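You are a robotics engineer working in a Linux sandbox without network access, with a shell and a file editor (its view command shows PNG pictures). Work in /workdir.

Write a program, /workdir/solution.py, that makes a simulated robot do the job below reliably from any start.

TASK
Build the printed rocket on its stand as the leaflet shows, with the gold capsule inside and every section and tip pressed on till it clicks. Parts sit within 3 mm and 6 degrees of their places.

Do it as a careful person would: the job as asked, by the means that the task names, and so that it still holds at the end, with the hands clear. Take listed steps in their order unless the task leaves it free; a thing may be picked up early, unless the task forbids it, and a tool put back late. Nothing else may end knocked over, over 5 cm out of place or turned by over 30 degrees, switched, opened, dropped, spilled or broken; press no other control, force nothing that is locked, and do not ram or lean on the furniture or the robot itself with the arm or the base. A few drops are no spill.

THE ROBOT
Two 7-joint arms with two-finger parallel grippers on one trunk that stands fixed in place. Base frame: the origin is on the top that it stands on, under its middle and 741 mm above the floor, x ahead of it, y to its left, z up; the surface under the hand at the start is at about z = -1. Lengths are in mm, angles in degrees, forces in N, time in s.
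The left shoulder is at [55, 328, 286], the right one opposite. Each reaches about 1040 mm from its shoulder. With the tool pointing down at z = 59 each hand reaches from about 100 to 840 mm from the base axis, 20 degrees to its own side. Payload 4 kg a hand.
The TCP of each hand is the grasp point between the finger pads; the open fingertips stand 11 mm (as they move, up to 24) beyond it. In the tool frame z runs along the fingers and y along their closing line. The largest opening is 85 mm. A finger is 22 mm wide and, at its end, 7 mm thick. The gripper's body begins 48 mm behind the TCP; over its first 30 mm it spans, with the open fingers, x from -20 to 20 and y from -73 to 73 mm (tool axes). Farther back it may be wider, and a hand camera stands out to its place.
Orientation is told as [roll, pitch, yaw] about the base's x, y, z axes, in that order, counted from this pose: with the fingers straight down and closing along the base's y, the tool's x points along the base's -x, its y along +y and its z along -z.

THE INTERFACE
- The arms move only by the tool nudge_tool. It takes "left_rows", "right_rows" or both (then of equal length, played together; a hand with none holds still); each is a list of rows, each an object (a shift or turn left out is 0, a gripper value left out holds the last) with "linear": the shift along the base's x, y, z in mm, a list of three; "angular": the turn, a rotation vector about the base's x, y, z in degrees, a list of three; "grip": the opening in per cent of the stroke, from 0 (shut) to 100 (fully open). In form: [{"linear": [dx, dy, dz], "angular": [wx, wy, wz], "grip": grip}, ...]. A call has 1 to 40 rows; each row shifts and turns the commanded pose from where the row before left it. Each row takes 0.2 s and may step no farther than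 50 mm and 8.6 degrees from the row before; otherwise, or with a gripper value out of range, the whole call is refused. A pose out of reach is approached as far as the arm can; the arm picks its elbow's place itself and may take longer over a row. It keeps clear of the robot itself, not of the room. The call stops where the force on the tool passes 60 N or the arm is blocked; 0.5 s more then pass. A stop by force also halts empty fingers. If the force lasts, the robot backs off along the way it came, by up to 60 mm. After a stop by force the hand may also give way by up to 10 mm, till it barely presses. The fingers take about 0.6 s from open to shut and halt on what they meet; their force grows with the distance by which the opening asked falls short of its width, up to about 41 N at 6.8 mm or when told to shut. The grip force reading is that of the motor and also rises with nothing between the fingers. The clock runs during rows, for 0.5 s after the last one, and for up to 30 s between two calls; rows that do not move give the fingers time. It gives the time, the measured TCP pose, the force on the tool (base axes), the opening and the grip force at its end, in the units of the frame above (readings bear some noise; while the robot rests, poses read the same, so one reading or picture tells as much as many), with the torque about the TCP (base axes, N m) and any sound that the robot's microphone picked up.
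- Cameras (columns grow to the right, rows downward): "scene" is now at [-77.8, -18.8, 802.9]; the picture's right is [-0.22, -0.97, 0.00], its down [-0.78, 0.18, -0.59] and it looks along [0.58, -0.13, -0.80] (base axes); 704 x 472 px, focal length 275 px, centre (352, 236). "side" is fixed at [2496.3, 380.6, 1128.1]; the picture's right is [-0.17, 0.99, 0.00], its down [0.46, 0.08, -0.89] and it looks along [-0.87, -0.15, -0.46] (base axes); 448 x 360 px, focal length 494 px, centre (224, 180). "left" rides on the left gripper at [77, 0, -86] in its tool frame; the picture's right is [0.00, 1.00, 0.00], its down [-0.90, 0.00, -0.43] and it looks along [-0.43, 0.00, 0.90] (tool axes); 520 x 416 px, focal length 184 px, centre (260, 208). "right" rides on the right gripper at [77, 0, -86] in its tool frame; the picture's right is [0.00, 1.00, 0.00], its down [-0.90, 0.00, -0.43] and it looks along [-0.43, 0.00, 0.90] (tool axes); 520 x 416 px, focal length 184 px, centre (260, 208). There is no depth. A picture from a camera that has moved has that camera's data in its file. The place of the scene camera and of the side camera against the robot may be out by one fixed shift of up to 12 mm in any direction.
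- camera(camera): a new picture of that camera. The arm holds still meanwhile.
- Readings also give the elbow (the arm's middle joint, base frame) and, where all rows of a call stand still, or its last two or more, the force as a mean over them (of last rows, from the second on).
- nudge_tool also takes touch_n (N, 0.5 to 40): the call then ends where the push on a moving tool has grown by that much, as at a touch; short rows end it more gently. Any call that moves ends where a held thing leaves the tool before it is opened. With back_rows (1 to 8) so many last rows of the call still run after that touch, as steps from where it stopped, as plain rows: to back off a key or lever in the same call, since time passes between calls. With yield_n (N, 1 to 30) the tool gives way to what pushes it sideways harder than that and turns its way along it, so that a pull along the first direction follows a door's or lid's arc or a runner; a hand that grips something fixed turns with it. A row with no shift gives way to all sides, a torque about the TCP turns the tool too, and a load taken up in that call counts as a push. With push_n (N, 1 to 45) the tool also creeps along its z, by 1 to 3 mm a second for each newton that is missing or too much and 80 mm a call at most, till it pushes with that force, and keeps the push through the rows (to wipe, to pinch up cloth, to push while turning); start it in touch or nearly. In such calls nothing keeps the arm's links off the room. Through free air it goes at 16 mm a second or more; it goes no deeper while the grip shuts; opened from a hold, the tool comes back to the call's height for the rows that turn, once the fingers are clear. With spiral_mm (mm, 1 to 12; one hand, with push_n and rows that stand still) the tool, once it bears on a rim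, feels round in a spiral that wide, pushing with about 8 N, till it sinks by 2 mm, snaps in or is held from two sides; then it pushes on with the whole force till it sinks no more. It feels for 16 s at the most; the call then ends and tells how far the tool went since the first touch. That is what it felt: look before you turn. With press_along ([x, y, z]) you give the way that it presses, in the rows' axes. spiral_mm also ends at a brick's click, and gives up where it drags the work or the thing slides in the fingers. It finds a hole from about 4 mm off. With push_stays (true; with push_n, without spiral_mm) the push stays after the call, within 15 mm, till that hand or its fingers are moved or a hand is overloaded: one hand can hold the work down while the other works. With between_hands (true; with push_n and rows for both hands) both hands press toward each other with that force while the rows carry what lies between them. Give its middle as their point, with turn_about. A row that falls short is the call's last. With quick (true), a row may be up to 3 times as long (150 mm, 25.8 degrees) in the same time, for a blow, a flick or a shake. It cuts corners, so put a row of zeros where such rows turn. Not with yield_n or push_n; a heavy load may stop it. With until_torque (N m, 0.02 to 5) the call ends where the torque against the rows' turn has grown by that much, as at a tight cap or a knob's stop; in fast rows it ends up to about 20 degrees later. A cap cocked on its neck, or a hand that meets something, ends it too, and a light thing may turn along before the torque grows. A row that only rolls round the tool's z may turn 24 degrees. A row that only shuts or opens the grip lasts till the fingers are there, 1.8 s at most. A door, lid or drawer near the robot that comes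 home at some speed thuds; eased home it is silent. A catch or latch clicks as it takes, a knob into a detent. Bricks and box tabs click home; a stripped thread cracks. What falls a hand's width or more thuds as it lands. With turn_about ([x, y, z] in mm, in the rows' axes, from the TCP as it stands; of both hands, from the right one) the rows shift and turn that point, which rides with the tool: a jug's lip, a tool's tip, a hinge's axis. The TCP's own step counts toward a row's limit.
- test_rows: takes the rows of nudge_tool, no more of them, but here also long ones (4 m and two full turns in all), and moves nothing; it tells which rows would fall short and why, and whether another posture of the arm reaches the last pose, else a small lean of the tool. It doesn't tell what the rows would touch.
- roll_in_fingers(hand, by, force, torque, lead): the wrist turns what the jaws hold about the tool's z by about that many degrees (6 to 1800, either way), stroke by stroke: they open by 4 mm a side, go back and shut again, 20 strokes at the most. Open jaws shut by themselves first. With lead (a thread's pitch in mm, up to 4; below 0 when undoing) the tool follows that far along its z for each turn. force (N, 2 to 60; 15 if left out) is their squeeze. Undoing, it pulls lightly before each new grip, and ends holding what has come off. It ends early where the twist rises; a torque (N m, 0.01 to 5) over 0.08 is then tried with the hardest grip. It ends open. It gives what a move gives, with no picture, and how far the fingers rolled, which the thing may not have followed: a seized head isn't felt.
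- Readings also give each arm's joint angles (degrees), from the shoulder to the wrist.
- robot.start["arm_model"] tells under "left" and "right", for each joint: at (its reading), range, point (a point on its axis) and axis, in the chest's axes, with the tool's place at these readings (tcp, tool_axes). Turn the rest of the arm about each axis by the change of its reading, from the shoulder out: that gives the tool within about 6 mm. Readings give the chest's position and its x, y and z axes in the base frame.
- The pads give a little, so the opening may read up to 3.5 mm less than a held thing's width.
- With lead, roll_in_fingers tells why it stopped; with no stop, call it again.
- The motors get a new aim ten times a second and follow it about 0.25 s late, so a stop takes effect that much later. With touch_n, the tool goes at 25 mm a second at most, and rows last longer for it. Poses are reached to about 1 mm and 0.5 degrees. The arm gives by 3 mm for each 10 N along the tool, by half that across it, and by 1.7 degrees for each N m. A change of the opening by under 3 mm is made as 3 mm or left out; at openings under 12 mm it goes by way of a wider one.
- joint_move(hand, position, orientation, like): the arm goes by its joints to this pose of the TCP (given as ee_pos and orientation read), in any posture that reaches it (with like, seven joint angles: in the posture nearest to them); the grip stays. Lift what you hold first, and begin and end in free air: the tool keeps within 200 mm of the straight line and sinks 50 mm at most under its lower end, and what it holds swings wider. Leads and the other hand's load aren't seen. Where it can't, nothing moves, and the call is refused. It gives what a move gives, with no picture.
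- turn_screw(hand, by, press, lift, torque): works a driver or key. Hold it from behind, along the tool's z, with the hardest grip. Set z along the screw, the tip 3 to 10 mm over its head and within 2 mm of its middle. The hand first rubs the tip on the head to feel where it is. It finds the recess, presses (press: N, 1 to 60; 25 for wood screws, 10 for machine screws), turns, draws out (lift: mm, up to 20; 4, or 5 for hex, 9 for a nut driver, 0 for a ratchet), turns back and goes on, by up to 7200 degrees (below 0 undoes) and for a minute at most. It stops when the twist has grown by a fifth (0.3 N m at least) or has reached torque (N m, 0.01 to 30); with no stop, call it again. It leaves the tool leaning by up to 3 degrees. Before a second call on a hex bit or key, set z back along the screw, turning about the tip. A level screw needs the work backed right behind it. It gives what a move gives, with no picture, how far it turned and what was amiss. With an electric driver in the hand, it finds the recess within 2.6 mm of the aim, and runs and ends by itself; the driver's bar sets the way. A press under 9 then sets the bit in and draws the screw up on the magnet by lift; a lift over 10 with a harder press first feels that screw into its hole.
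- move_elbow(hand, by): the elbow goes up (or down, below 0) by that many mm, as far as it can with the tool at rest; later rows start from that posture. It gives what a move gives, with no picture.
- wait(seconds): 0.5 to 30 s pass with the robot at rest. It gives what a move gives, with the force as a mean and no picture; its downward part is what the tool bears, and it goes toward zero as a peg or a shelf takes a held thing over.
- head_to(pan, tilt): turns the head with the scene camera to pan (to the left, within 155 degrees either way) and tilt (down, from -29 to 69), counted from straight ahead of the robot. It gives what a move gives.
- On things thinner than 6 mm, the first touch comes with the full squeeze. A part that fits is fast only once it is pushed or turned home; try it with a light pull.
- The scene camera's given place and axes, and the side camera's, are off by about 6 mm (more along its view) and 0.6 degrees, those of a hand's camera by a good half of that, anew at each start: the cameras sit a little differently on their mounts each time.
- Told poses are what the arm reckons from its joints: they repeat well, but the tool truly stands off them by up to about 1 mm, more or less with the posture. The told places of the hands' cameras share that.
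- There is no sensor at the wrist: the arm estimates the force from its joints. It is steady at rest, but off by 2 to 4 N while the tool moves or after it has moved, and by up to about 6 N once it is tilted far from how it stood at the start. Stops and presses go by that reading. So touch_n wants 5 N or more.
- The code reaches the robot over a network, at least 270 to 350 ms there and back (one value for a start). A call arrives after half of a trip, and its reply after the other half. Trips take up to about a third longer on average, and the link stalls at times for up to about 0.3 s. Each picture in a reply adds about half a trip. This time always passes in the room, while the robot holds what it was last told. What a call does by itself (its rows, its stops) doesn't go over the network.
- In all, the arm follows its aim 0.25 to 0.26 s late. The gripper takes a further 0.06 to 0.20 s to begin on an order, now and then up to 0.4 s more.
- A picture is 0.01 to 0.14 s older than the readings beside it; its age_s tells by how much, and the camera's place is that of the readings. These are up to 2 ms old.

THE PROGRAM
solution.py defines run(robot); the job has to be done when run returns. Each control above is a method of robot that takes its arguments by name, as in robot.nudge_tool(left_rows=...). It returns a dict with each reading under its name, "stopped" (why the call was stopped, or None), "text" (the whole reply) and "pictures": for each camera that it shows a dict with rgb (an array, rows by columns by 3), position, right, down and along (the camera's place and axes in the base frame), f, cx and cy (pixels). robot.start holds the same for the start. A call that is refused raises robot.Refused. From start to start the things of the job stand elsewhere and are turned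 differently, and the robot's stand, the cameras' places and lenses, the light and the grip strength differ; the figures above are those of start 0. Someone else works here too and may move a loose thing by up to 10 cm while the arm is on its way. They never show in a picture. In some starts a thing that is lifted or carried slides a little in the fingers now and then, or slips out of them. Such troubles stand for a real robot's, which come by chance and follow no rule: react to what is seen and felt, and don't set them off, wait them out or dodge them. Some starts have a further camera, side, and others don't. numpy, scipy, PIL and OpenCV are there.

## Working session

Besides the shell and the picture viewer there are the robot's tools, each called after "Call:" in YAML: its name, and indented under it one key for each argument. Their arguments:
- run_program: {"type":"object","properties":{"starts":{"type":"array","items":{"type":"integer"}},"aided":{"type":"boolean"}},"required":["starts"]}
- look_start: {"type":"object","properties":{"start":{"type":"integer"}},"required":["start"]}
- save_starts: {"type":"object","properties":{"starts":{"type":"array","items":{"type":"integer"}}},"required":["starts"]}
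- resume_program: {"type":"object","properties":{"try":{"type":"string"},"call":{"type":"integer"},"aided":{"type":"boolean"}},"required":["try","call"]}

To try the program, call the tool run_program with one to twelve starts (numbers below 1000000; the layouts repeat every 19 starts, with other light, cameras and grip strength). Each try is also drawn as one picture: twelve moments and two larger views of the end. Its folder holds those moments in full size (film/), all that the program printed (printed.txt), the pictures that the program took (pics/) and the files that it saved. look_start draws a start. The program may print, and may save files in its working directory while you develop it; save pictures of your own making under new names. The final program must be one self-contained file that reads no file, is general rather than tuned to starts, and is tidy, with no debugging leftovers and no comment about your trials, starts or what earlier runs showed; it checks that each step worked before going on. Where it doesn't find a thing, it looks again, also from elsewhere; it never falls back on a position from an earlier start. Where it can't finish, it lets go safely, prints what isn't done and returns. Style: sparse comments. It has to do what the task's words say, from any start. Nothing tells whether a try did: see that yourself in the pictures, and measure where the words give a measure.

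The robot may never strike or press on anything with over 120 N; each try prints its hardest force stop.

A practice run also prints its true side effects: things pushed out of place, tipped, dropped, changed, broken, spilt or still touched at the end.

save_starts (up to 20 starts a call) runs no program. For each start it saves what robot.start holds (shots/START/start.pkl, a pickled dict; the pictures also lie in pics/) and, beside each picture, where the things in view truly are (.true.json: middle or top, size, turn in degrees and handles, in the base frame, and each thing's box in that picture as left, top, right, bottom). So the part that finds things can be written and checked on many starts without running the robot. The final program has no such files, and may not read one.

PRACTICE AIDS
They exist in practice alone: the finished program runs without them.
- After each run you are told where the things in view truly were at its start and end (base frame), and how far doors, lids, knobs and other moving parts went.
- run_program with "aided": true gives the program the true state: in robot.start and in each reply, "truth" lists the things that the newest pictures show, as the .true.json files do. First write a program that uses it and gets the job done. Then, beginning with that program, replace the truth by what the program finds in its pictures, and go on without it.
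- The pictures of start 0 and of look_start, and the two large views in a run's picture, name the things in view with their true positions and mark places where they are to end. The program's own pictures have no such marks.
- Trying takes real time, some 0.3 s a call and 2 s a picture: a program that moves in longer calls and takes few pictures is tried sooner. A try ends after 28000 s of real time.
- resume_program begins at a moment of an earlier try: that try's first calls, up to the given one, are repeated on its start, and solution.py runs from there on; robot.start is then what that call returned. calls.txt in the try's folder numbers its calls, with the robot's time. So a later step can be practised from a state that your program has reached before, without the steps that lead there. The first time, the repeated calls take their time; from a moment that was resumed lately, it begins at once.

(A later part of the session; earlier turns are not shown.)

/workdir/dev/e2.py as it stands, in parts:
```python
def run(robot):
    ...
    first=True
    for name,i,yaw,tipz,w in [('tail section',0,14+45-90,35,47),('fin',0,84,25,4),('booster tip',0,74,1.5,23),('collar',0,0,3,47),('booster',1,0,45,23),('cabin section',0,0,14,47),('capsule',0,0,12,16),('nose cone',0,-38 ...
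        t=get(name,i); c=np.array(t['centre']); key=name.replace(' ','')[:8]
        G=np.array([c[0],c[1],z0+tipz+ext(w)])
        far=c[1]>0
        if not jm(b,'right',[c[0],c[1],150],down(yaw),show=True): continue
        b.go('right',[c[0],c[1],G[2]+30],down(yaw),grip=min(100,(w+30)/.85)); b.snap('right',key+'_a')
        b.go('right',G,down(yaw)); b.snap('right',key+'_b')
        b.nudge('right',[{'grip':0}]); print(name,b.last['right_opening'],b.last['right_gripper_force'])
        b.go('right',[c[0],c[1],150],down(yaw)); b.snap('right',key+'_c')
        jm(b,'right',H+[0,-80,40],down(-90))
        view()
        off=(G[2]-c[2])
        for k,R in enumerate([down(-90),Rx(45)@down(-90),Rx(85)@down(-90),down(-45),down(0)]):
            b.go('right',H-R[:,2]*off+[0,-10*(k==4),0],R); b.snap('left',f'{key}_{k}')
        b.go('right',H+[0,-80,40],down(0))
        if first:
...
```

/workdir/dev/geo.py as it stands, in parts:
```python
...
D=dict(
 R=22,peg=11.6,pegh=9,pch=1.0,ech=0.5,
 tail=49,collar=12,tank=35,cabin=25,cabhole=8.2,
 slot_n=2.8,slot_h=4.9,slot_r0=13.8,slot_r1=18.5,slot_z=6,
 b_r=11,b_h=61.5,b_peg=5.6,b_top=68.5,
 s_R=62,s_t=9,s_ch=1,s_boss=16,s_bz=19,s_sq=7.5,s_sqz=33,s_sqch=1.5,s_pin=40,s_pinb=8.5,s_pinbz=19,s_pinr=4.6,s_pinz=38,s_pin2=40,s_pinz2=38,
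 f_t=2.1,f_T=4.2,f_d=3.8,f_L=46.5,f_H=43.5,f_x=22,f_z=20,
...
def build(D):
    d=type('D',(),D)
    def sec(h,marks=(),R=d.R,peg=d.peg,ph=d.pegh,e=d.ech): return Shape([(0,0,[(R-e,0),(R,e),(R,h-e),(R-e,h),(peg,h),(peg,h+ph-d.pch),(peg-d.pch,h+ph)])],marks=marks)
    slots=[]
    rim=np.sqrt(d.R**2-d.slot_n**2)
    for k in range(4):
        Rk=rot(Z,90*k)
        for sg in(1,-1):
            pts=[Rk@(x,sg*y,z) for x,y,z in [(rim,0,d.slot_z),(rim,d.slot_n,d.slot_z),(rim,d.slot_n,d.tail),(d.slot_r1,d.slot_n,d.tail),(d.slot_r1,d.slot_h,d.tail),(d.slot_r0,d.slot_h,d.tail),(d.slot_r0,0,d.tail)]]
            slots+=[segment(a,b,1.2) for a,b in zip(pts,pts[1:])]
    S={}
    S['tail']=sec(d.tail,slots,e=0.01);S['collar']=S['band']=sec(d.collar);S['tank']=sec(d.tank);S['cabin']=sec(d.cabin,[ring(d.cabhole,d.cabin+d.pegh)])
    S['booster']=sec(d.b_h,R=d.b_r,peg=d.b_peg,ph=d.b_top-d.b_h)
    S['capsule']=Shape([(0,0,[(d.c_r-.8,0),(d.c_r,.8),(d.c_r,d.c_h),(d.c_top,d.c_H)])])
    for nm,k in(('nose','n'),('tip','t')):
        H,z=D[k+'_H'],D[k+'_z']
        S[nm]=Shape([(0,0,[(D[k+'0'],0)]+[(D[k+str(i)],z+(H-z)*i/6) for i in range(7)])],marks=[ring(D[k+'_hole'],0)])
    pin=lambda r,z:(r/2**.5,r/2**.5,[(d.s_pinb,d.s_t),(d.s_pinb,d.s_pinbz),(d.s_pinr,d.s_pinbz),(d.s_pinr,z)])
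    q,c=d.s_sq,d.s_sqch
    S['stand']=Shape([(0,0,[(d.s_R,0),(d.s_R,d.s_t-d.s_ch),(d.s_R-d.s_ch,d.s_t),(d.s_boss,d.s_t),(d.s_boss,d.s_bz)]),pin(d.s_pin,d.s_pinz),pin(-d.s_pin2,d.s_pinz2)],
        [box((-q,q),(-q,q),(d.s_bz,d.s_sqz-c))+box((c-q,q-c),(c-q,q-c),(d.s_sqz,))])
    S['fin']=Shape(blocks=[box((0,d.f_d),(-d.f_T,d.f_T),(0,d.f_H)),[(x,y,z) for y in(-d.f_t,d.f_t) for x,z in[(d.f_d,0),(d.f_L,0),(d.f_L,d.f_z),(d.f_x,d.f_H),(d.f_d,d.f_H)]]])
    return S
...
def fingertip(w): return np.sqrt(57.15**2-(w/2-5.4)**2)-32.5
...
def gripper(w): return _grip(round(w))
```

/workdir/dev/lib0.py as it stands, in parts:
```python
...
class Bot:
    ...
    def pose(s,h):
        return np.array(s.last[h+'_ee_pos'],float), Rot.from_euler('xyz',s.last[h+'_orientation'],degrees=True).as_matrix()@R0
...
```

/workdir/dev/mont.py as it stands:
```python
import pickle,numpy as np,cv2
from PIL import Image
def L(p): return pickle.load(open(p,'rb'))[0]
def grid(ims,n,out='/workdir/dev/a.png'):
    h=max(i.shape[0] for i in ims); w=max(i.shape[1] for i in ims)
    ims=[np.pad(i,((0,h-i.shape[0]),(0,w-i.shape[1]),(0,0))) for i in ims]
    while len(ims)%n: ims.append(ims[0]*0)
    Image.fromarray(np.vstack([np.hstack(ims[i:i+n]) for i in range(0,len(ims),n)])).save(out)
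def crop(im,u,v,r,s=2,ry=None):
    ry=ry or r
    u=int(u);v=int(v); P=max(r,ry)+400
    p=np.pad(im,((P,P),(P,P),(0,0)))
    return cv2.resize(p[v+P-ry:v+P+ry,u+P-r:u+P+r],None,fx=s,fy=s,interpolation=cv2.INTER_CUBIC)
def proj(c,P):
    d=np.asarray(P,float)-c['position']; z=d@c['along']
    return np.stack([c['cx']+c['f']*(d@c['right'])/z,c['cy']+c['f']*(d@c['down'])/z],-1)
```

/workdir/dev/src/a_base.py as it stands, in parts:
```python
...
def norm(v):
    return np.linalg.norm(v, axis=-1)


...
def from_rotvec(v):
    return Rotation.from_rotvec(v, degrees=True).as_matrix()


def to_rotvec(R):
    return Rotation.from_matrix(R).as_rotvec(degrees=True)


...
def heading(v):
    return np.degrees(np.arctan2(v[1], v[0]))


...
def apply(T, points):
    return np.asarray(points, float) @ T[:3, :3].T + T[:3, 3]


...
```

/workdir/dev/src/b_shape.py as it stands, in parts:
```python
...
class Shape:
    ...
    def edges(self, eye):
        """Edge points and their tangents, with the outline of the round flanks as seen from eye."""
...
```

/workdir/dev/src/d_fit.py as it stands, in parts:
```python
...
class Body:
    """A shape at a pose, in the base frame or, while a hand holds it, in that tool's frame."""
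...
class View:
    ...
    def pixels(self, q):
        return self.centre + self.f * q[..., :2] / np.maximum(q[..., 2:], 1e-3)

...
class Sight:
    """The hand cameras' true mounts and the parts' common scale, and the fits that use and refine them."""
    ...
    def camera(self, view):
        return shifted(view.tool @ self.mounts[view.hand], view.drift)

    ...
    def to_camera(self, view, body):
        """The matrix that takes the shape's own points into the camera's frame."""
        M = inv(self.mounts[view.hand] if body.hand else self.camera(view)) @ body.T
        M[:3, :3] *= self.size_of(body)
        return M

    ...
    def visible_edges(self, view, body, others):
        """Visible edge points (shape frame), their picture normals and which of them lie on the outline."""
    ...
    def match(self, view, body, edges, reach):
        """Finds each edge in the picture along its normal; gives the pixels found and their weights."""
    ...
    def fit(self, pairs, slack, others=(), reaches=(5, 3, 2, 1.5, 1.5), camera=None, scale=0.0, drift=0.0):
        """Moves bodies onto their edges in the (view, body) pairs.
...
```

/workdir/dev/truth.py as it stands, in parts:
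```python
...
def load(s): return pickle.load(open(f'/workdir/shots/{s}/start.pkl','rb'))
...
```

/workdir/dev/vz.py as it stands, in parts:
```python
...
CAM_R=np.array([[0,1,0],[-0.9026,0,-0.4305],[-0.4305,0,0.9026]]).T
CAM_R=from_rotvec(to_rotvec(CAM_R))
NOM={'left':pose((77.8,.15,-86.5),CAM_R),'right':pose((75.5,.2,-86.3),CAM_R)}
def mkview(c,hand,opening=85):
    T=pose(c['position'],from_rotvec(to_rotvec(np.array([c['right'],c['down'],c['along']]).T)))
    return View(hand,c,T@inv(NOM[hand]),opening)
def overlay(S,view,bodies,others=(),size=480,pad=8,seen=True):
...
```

View /workdir/dev/a.png

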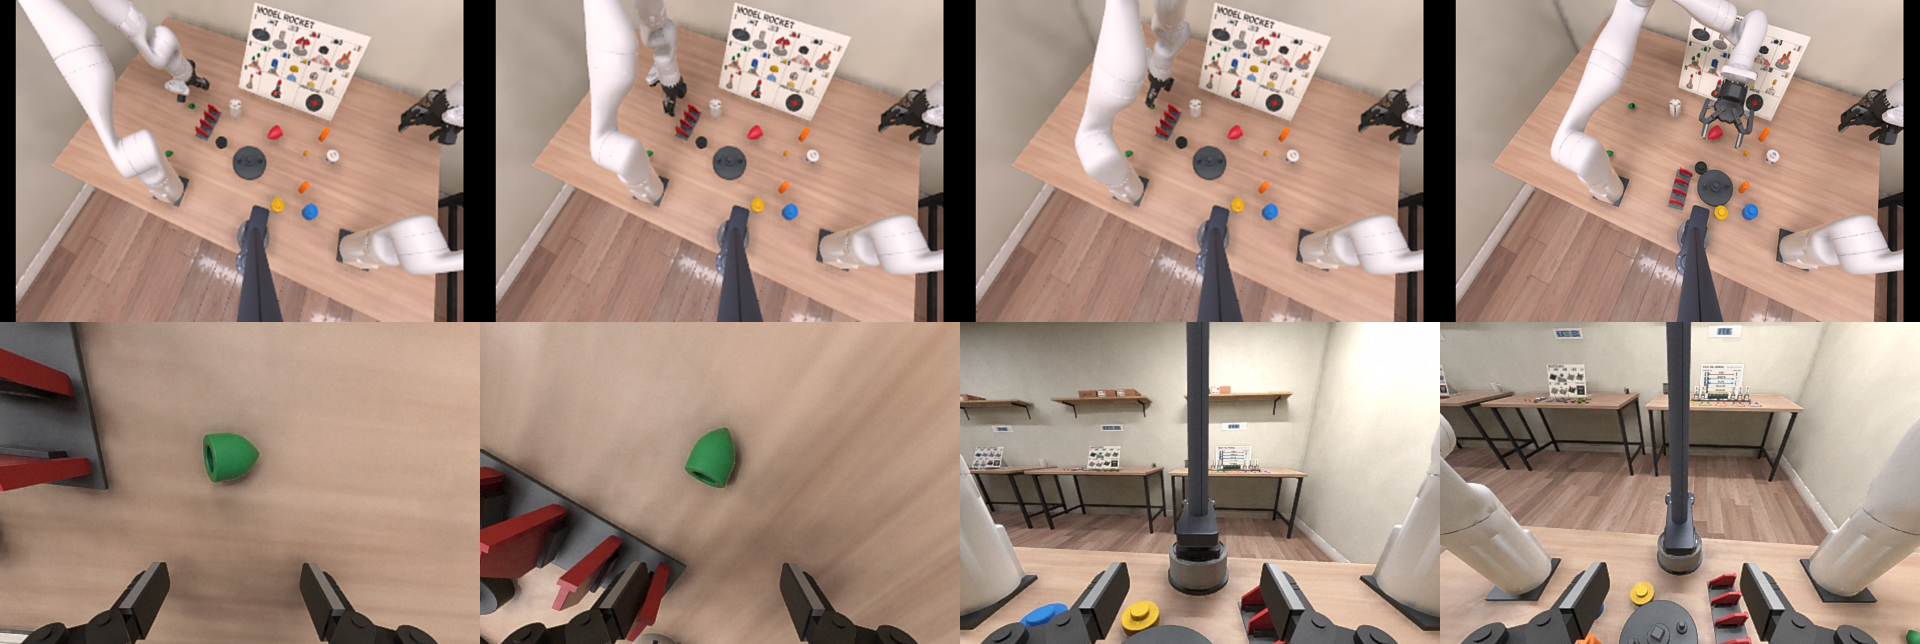

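```bash
cd /workdir/dev; cat >> vz.py <<'E'
def LV(path,hand):
    c,r=pickle.load(open(f'/workdir/runs/{path}.pkl','rb'));return mkview(c,hand,r.get(hand+'_opening',85))
def dimfit(S,pairs,slack,dims,others=(),reaches=(3,2,1.5,1.5,1.2),camera=None,drift=0.0,sig=1.0,maker=None):
    """joint numeric fit of poses, camera and dimensions"""
    global SHAPES
    maker=maker or build
    d0={k:D[k] for k in dims};views=list(dict.fromkeys(v for v,_ in pairs));hand=views[0].hand
    for reach in reaches:
        SH=maker(D);SP={k:maker({**D,k:D[k]+1e-3}) for k in dims}
        for v,b in pairs: b.shape=SH[getattr(b,'key',b.kind)]
        bodies=list(slack);n=6*len(bodies)+6+3*len(views)+len(dims)+1;o=6*len(bodies)
        pr=np.concatenate([slack[b] for b in bodies]+[camera if camera is not None else [0]*6]+[[drift]*3*len(views),[sig]*len(dims),[.1]]);pr=1/np.maximum(pr,1e-5)**2
        rows=[]
        for v,b in pairs:
            e=S.visible_edges(v,b,[*others]+([] if hasattr(b,'key') else [Body(gripper(v.opening),np.eye(4),v.hand)]))
            if not len(e[0]): continue
            seen,w=S.match(v,b,e,reach);M=S.to_camera(v,b);eye=np.linalg.inv(M)[:3,3];P=b.shape.edges(eye)[0];idx=cKDTree(P).query(e[0])[1]
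            q=apply(M,e[0]);nn=e[1];miss=np.sum((seen-v.pixels(q))*nn,1)
            pull=v.f/q[:,2:]*np.column_stack([nn,-np.sum(nn*q[:,:2],1)/q[:,2]]);C=(S.mounts[v.hand] if b.hand else S.camera(v))[:3,:3]
            J=np.zeros((len(q),n))
            if b in slack: i=bodies.index(b)*6;J[:,i:i+6]=np.hstack([pull@C.T,np.radians(np.cross(q-M[:3,3],pull)@C.T)])
            J[:,o:o+6]=-np.hstack([pull,np.radians(np.cross(q,pull))])
            if not b.hand: i=o+6+3*views.index(v);J[:,i:i+3]=-pull@C.T
            for j,k in enumerate(dims):
                P2=SP[k][getattr(b,'key',b.kind)].edges(eye)[0]
                if len(P2)==len(P):
                    dP=P2[idx]-P[idx]
                    if abs(dP).max()>.05: dP=P2[cKDTree(P2).query(P[idx])[1]]-P[idx];dP[norm(dP)>.01]=0
                    J[:,o+6+3*len(views)+j]=np.sum((dP@M[:3,:3].T)*pull,1)/1e-3
            J[:,-1]=e[2]
            rows.append((J,miss,w))
        J,miss,w=[np.concatenate(x) for x in zip(*rows)];x=np.zeros(n);cur=np.zeros(n);cur[o+6:o+6+3*len(views)]=np.concatenate([v.drift for v in views])*(drift>0)
        for _ in range(6):
            r=miss-J@x;ww=w/(1+(r/(.35*reach))**2)**2/.6;H=J.T@(J*ww[:,None])+np.diag(pr);x=np.linalg.solve(H,J.T@(ww*miss)-pr*cur)
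        for i,b in enumerate(bodies): b.T=pose(b.p+x[6*i:6*i+3],from_rotvec(x[6*i+3:6*i+6])@b.T[:3,:3])
        S.mounts[hand]=S.mounts[hand]@pose(x[o:o+3],from_rotvec(x[o+3:o+6]))
        for i,v in enumerate(views): v.drift=v.drift+x[o+6+3*i:o+9+3*i]
        for j,k in enumerate(dims): D[k]+=x[o+6+3*len(views)+j]
    sd=np.sqrt(np.diag(np.linalg.inv(H)))
    SHAPES=build(D);SH=maker(D)
    for v,b in pairs: b.shape=SH[getattr(b,'key',b.kind)]
    print(' '.join(f'{k}={D[k]:.2f}(±{sd[o+6+3*len(views)+j]:.2f})' for j,k in enumerate(dims)),'swell %.2f'%x[-1],'mad %.2f'%np.median(abs(r)))
def calstr(S,h): return f"{S.mounts[h][:3,3]} {to_rotvec(CAM_R.T@S.mounts[h][:3,:3])}"
E
cat > t.py <<'E'
exec(open('vz.py').read())
D.update(s_pinz=35,s_pinz2=35,s_boss=17.5);SHAPES=build(D)
S=Sight(NOM);S.scale=1.064
V=[LV(f'005_start15/st{k}','right') for k in range(11)]
b=Body('stand',pose((244,84,-7.7),rot(Z,-116)))
S.fit([(v,b) for v in V],{b:[3,3,3,0,0,5]},reaches=(12,8,6,4,3,2,1.5),camera=[4,4,4,.5,.5,.5],drift=.3)
print(b.p,heading(b.T[:3,0]),b.score,calstr(S,'right'),S.swell)
dimfit(S,[(v,b) for v in V],{b:[3,3,3,0,0,5]},[k for k in D if k.startswith('s_')],camera=[4,4,4,.5,.5,.5],drift=.3,reaches=(3,2.5,2,2,1.5,1.5,1.2))
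print(b.p,heading(b.T[:3,0]),b.score,calstr(S,'right'),np.array([v.drift for v in V]).T)
grid([overlay(S,v,[b]) for v in V[:8]],4)
E
python3 t.py
```

```text
[243.84  83.54  -5.78] -115.26128191801827 0.5925667690474439 [ 70.06  -2.06 -75.89] [ 0.42  0.2  -0.22] 0.24047438148186623
s_R=61.88(±0.47) s_t=8.91(±0.29) s_ch=-0.00(±0.03) s_boss=17.95(±0.14) s_bz=19.98(±0.32) s_sq=7.97(±0.07) s_sqz=34.82(±0.34) s_sqch=1.53(±0.07) s_pin=38.50(±0.30) s_pinb=8.95(±0.08) s_pinbz=19.78(±0.31) s_pinr=4.88(±0.05) s_pinz=35.70(±0.36) s_pin2=38.47(±0.29) s_pinz2=35.73(±0.37) swell -0.01 mad 0.15
[243.87  83.52  -6.66] -115.77817753478662 0.5925667690474439 [ 70.28  -1.15 -75.16] [ 0.29 -0.13 -0.06] [[ 0.    0.12  0.13 -0.1   0.03 -0.2   0.07 -0.06 -0.03  0.02  0.01]
 [-0.02  0.08  0.02 -0.05  0.04 -0.05  0.08 -0.16  0.13 -0.01 -0.06]
 [ 0.01 -0.03  0.17 -0.03 -0.03 -0.1   0.11  0.06 -0.18  0.14 -0.11]]
```

View /workdir/dev/a.png

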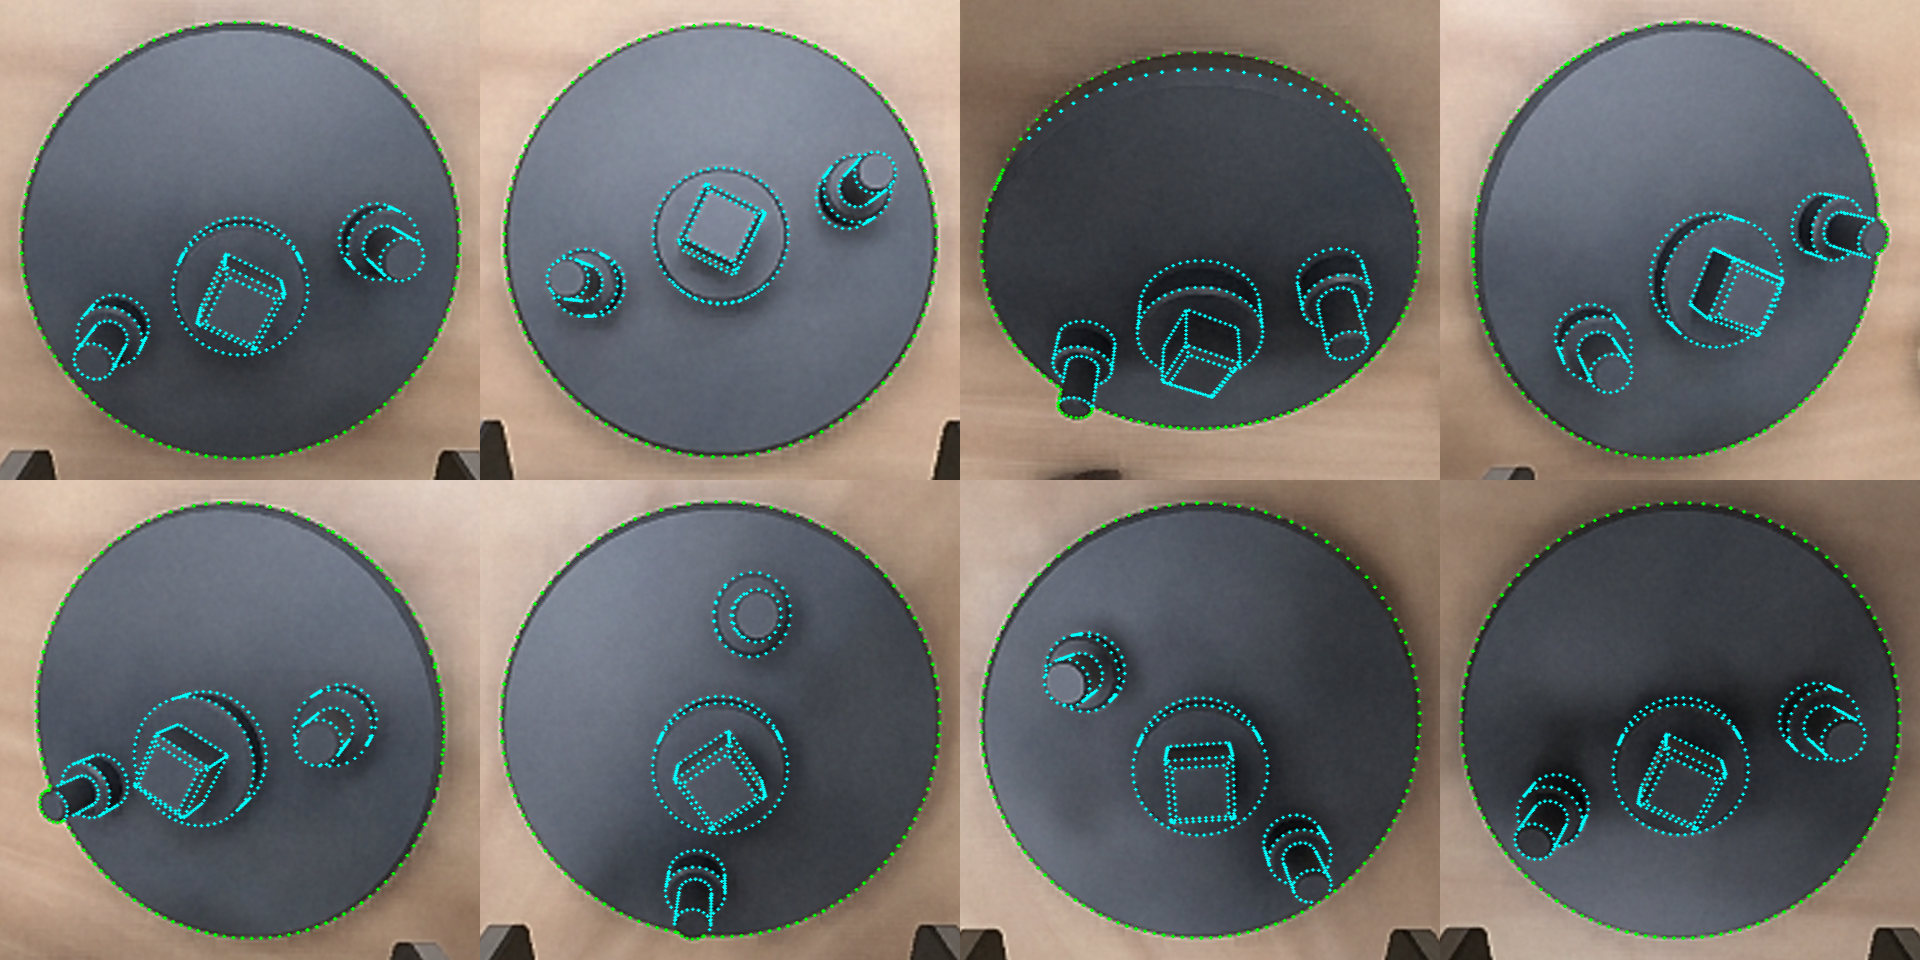

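```bash
cd /workdir/dev; python3 - <<'E'
s=open('geo.py').read()
s=s.replace("s_R=62,s_t=9,s_ch=1,s_boss=16,s_bz=19,s_sq=7.5,s_sqz=33,s_sqch=1.5,s_pin=40,s_pinb=8.5,s_pinbz=19,s_pinr=4.6,s_pinz=38,s_pin2=40,s_pinz2=38,",
"s_R=62,s_t=12,s_ch=2,s_chz=2,s_b0=1,s_boss=18,s_bz=22,s_bch=1,s_sq=8,s_sqz=36.5,s_sqch=1.5,s_pin=38.5,s_pinb=9,s_pinbz=22,s_pinr=4.9,s_pinz=38,s_pch=1,s_pbch=.7,")
s=s.replace("[(d.s_pinb,d.s_t),(d.s_pinb,d.s_pinbz),(d.s_pinr,d.s_pinbz),(d.s_pinr,z)]","[(d.s_pinb,d.s_t),(d.s_pinb,d.s_pinbz-d.s_pbch),(d.s_pinb-d.s_pbch,d.s_pinbz),(d.s_pinr,d.s_pinbz),(d.s_pinr,z-d.s_pch),(d.s_pinr-d.s_pch,z)]")
s=s.replace("[(d.s_R,0),(d.s_R,d.s_t-d.s_ch),(d.s_R-d.s_ch,d.s_t),(d.s_boss,d.s_t),(d.s_boss,d.s_bz)]","[(d.s_R,d.s_b0),(d.s_R,d.s_t-d.s_chz),(d.s_R-d.s_ch,d.s_t),(d.s_boss,d.s_t),(d.s_boss,d.s_bz-d.s_bch),(d.s_boss-d.s_bch,d.s_bz)]").replace("pin(-d.s_pin2,d.s_pinz2)","pin(-d.s_pin,d.s_pinz)")
open('geo.py','w').write(s)
E
cat > t.py <<'E'
exec(open('vz.py').read())
S=Sight({'right':pose((70.28,-1.15,-75.16),CAM_R@from_rotvec([.29,-.13,-.06]))});S.scale=1.064
V=[LV(f'005_start15/st{k}','right') for k in range(11)]+[LV(f'003_start15/stand_{k}','right') for k in range(4)]+[LV(f'003_start15/{k}_c','right') for k in ('collar','booster','nosecone')]
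b=Body('stand',pose((243.87,83.52,-8.2),rot(Z,-115.8)))
dimfit(S,[(v,b) for v in V],{b:[3,3,3,0,0,5]},[k for k in D if k.startswith('s_') and k not in('s_R','s_t')],camera=[4,4,4,.5,.5,.5],drift=.3,reaches=(2,1.5,1.2,1.2,1.2))
print(b.p,heading(b.T[:3,0]),b.score,calstr(S,'right'),np.array([v.drift for v in V]).T)
o=[overlay(S,V[i],[b],size=960)[240:720,:] for i in (1,3)]
o+=[cv2.resize(V[2].rgb[110:230,140:380],(960,480),interpolation=cv2.INTER_CUBIC)*2,cv2.resize(V[14].rgb[60:180,140:380],(960,480),interpolation=cv2.INTER_CUBIC)]
grid(o,2)
E
python3 t.py
```

```text
s_ch=2.01(±0.04) s_chz=2.43(±0.08) s_b0=1.00(±0.25) s_boss=17.94(±0.03) s_bz=21.69(±0.12) s_bch=1.23(±0.05) s_sq=8.03(±0.03) s_sqz=35.42(±0.13) s_sqch=1.60(±0.05) s_pin=38.53(±0.03) s_pinb=8.93(±0.03) s_pinbz=20.36(±0.12) s_pinr=4.91(±0.03) s_pinz=37.59(±0.10) s_pch=0.94(±0.05) s_pbch=-0.03(±0.04) swell -0.11 mad 0.16
[243.89  83.55  -7.34] -115.79859549313623 0.0 [ 70.42  -1.13 -75.21] [ 0.27 -0.13 -0.03] [[ 0.02  0.17  0.16 -0.06  0.05 -0.19  0.07 -0.04 -0.03  0.01  0.05  0.14  0.05 -0.13 -0.02 -0.22 -0.07  0.02]
 [ 0.    0.1   0.03 -0.07  0.09 -0.03  0.12 -0.11  0.17  0.06 -0.03 -0.04  0.07 -0.26  0.01  0.03 -0.05 -0.09]
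 [-0.02 -0.02  0.39  0.    0.02 -0.11  0.07  0.04  0.01  0.17 -0.12 -0.13 -0.02 -0.04 -0.19 -0.09  0.05 -0.01]]
```

View /workdir/dev/a.png

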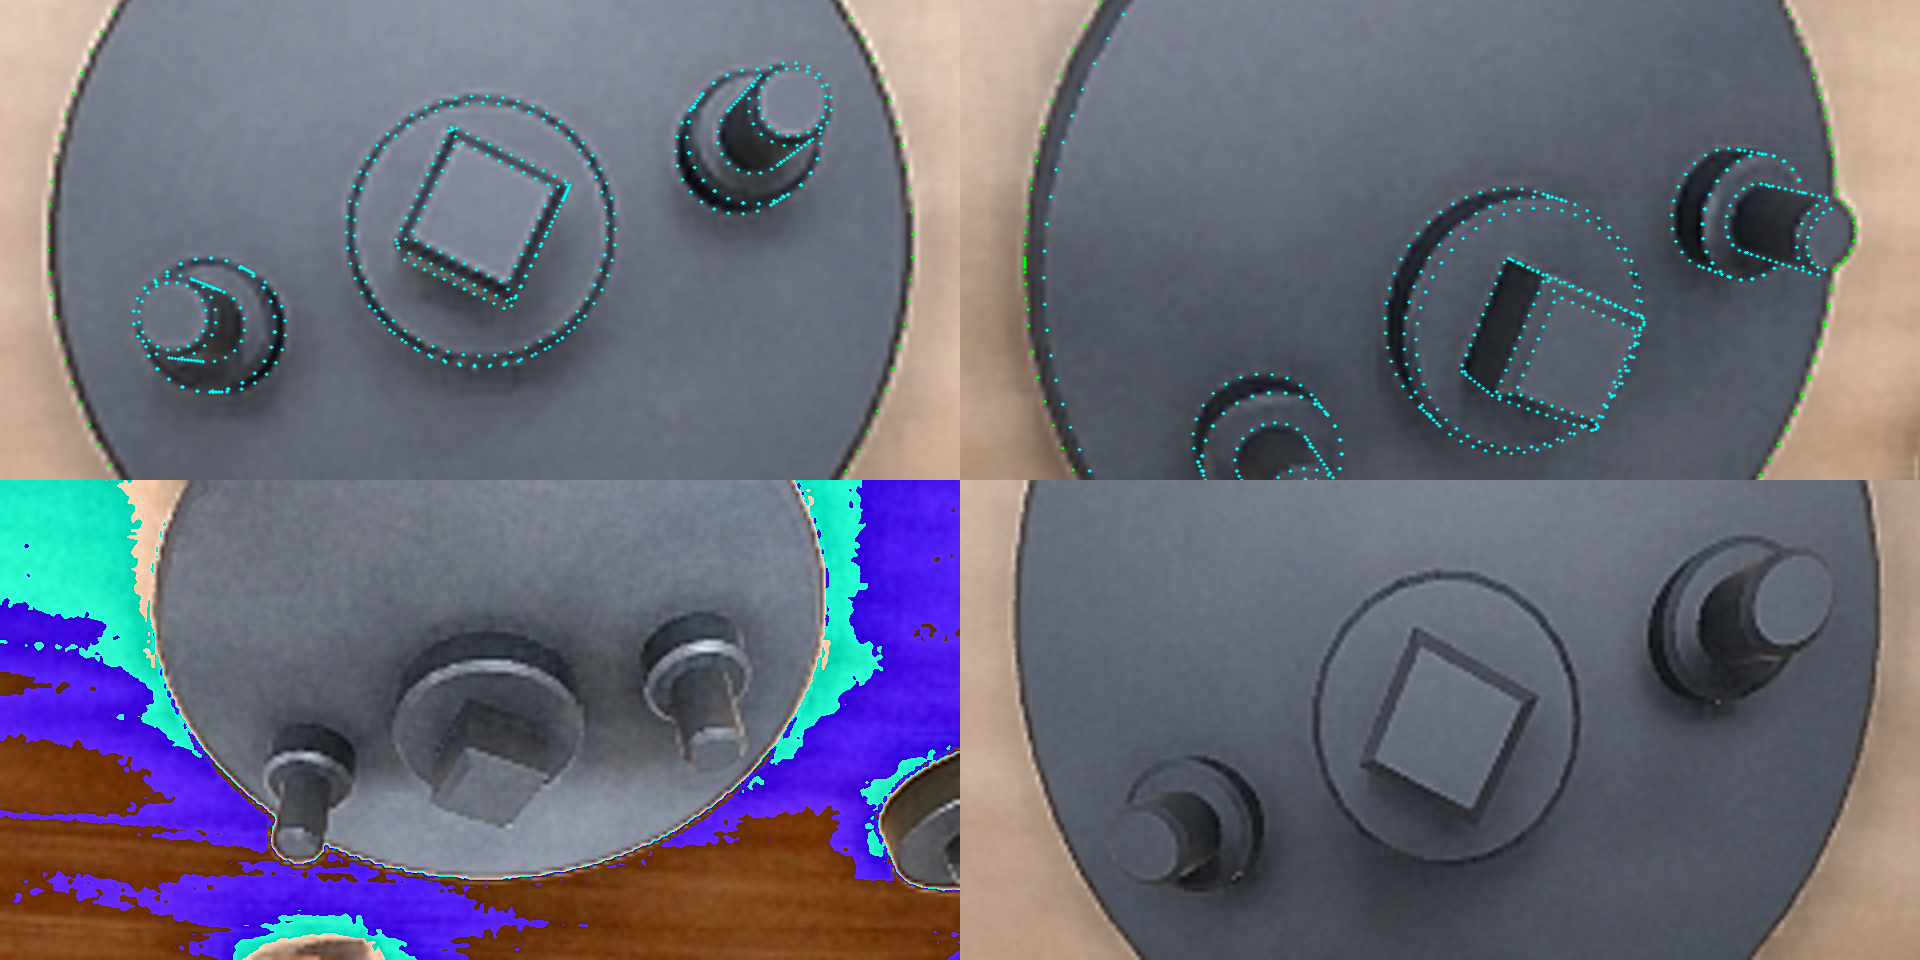

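```bash
cd /workdir/dev; python3 - <<'E'
s=open('geo.py').read()
a=s.index(" s_R=62");b=s.index(" f_t=")
s=s[:a]+" s_R=62,s_t=12,s_ch=2,s_chz=2.2,s_b0=1,s_boss=18,s_bz=22,s_bch=1.1,s_sq=8,s_sqz=36,s_sqch=1.6,s_pin=38.5,s_pinb=9,s_pinbz=22,s_pinr=5,s_pinz=38,s_pch=1,s_pbch=1,\n"+s[b:]
open('geo.py','w').write(s)
E
cat > t2.py <<'E'
exec(open('vz.py').read())
MR=pose((70.42,-1.13,-75.21),CAM_R@from_rotvec([.27,-.13,-.03]))
S=Sight({'right':MR,'left':NOM['left']});S.scale=s=1.064
H=np.array([430,-170,280.]);z0=-7.7
dn=lambda y:rot(Z,y)@TOOL_DOWN
def leftviews(key,kind,Tobj,cz,yaw,tipz,w,ks=range(5)):
    G=pose((*Tobj[1],z0+tipz+fingertip(w)),dn(yaw));inh=inv(G)@Tobj[0];off=G[2,3]-cz;out=[]
    for k,R in enumerate([dn(-90),rot(X,45)@dn(-90),rot(X,85)@dn(-90),dn(-45),dn(0)]):
        if k not in ks: continue
        T=pose(H-R[:,2]*off+[0,-10*(k==4),0],R);v=LV(f'004_start15/{key}_{k}','left');b=Body(kind,T@inh);out.append((v,b,Body(gripper(w),T)))
    return out
up=lambda x,y,yaw=0:(pose((x,y,z0),rot(Z,yaw)),(x,y))
sets={'tail':leftviews('tailsect','tail',up(443,204,-166),23,-31,35,47),
'collar':leftviews('collar','collar',up(289,214),4,0,3,47),
'booster':leftviews('booster','booster',up(203,-130),29,0,45,23),
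'cabin':leftviews('cabinsec','cabin',up(358,-218),10,0,14,47),
'capsule':leftviews('capsule','capsule',up(344,-119),5,0,12,16),
'fin':leftviews('fin','fin',(pose((298+24.7*.1045,297+24.7*.9945,-3.2),rot(Z,-96)),(298,297)),20,84,25,4),
'nose':leftviews('nosecone','nose',(pose((378-32*.788,22+32*.6157,15),rot(Z,-38)@rot(Y,92)),(378,22)),14,-38,8,47)}
_ve=Sight.visible_edges
GR={b:g for x in sets.values() for v,b,g in x}
Sight.visible_edges=lambda self,v,b,o:_ve(self,v,b,list(o)+([GR[b]] if b in GR else []))
P=[(v,b) for k in('booster','collar','tail') for v,b,g in sets[k]]
S.fit(P,{},reaches=(14,10,8,6,4,3),camera=[6,6,6,.5,.5,.5]);print(calstr(S,'left'))
E
cat t2.py > t.py; cat >> t.py <<'E'
grid([overlay(S,sets[k][i][0],[sets[k][i][1]],size=274,pad=12) for i in (0,1,4) for k in sets],7)
E
python3 t.py
```

```text
[ 74.83   2.9  -84.45] [ 0.98  0.51 -0.1 ]
```

View /workdir/dev/a.png

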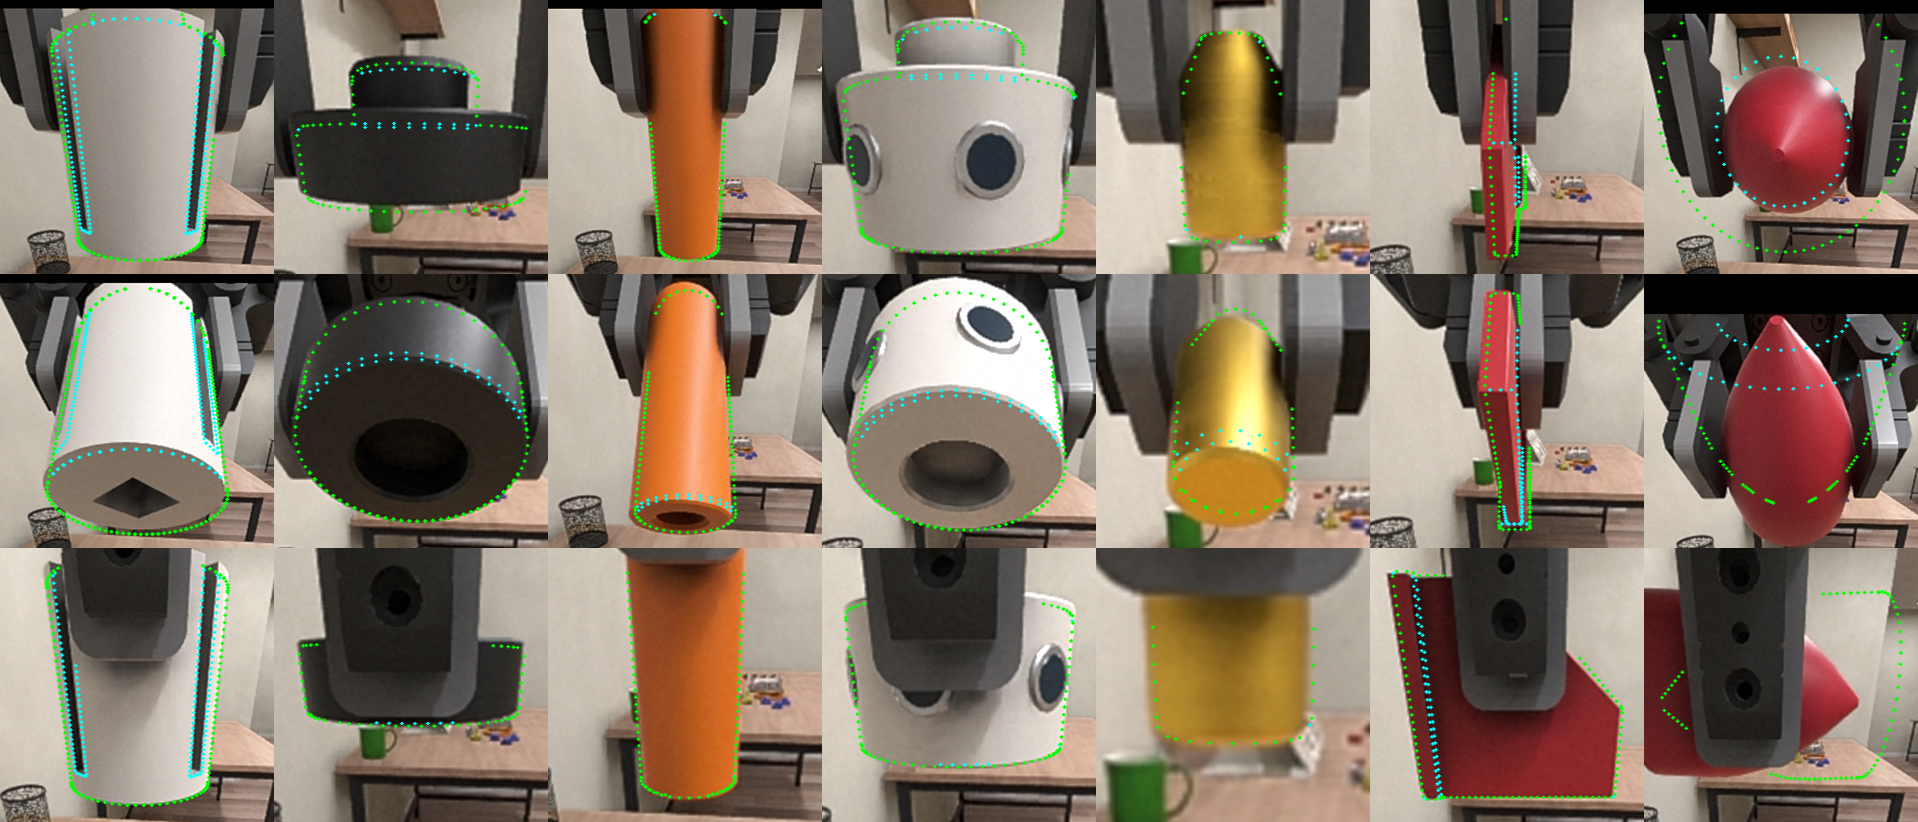

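```bash
cd /workdir/dev; sed -i 's/(pose((378-32\*.788,22+32\*.6157,15),rot(Z,-38)@rot(Y,92))/(pose((378+30*.788,22-30*.6157,15),rot(Z,142)@rot(Y,92))/' t2.py; cat t2.py > t.py; cat >> t.py <<'E'
D.update(collar=13,cabin=26,tank=36,tail=50,pegh=8,ech=.7,b_h=62);SHAPES=build(D)
DIM={'tail':['tail','slot_n','slot_z'],'collar':['collar','peg','pegh','pch','ech'],'booster':['b_r'],'cabin':['cabin','peg','pegh','pch','ech'],'capsule':['c_h','c_top','c_H','c_r'],'fin':['f_t','f_T','f_d','f_H','f_x','f_z'],'nose':['n_H','n1','n2','n3','n4','n5','n6']}
for k,x in sets.items():
    P=[(v,b) for v,b,g in x]
    for v,b in P: b.shape=SHAPES[k]
    sl={b:[2,2,2,1,1,1] for v,b in P}
    S.fit(P,sl,reaches=(10,8,6,4,3));print(k,end=' ')
    dimfit(S,P,sl,DIM[k],reaches=(4,3,2,2,1.5,1.5))
print('right cam')
S2=Sight({'right':MR});S2.scale=s
R_={}
def rv(kind,T,names,dims,sl=[2,2,.3,0,0,3]):
    b=Body(kind,T);V=[LV(n,'right') for n in names]
    for v,n in zip(V,names):
        if n[-2:] in('_a','_b'): v.opening={'tail':77,'fin':34,'booster':53,'cabin':77,'capsule':46,'nose':77,'collar':77}[kind] if kind[:3] in n else 50
    P=[(v,b) for v in V];S2.fit(P,{b:sl},reaches=(6,4,3,2),drift=.15);print(kind,end=' ');dimfit(S2,P,{b:sl},dims,drift=.15,reaches=(3,2,2,1.5,1.2));print('   ',b.p,heading(b.T[:3,0]),b.axis);R_[kind]=P
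rv('tail',up(443,204,-166)[0],['004_start15/tailtop0','004_start15/tailtop1','004_start15/tailsect_a','004_start15/tailsect_b'],['tail','peg','pegh','pch','slot_n','slot_h','slot_r0','slot_r1','slot_z'])
rv('booster',up(203,-130)[0],['004_start15/booster_a','004_start15/booster_b'],['b_h','b_peg','b_top'])
rv('cabin',up(358,-218)[0],['004_start15/cabinsec_a','004_start15/cabinsec_b'],['cabin','cabhole'])
rv('tank',up(131,-169)[0],['004_start15/booster_a','004_start15/booster_c','004_start15/booster_b'],['tank'])
rv('fin',pose((298+24.7*.1045,297+24.7*.9945,-3.2),rot(Z,-96)),['004_start15/fin_a','004_start15/fin_b','004_start15/rack0','004_start15/rack1'],['f_t','f_T','f_d','f_H','f_x','f_z'],[2,2,1,1,1,2])
grid([overlay(S,sets[k][i][0],[sets[k][i][1]],size=274,pad=12) for i in (0,1,4) for k in sets]+[overlay(S2,R_[k][i][0],[R_[k][i][1]],size=274) for k,i in [('tail',1),('tail',3),('booster',1),('cabin',1),('tank',0),('fin',1),('fin',3)]],7)
E
python3 t.py
```

```text
[ 74.83   2.9  -84.45] [ 0.98  0.51 -0.1 ]
tail tail=50.13(±0.07) slot_n=2.19(±0.03) slot_z=6.12(±0.11) swell 0.04 mad 0.12
collar collar=12.77(±0.09) peg=10.84(±0.11) pegh=7.94(±0.12) pch=1.47(±0.11) ech=0.01(±0.03) swell -0.01 mad 0.19
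booster b_r=11.03(±0.05) swell 0.04 mad 0.15
cabin cabin=25.58(±0.08) peg=11.17(±0.09) pegh=8.27(±0.10) pch=0.40(±0.17) ech=0.02(±0.03) swell 0.05 mad 0.20
capsule c_h=19.05(±0.29) c_top=3.81(±0.15) c_H=24.07(±0.31) c_r=7.12(±0.09) swell 0.01 mad 0.17
fin f_t=1.94(±0.03) f_T=3.81(±0.07) f_d=3.98(±0.10) f_H=43.23(±0.21) f_x=20.48(±0.45) f_z=19.78(±0.18) swell 0.01 mad 0.15
nose n_H=54.43(±0.27) n1=21.66(±0.13) n2=20.16(±0.12) n3=17.44(±0.11) n4=13.56(±0.10) n5=8.47(±0.10) n6=2.18(±0.09) swell 0.00 mad 0.19
right cam
tail tail=50.01(±0.25) peg=10.97(±0.05) pegh=6.55(±0.15) pch=-0.00(±0.08) slot_n=2.33(±0.04) slot_h=4.32(±0.04) slot_r0=13.17(±0.06) slot_r1=17.84(±0.06) slot_z=6.12(±1.00) swell 0.06 mad 0.10
    [442.39 203.77  -7.6 ] -165.6350985246798 [-0. -0.  1.]
booster b_h=61.25(±0.28) b_peg=6.09(±0.10) b_top=67.92(±0.28) swell -0.02 mad 0.14
    [ 202.99 -129.6    -8.17] 0.007089059338624141 [-0. -0.  1.]
cabin cabin=24.90(±0.24) cabhole=7.72(±0.20) swell 0.01 mad 0.18
    [ 357.67 -217.58   -7.14] 0.000736516826446317 [ 0. -0.  1.]
tank tank=35.57(±0.34) swell -0.09 mad 0.16
    [ 131.08 -168.8    -8.19] 2.484097852464051 [-0.  0.  1.]
fin f_t=2.03(±0.05) f_T=3.97(±0.06) f_d=4.05(±0.10) f_H=43.74(±0.34) f_x=20.53(±0.32) f_z=20.05(±0.41) swell -0.01 mad 0.16
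    [300.35 322.07  -3.87] -95.85601795713505 [-0. -0.  1.]
```

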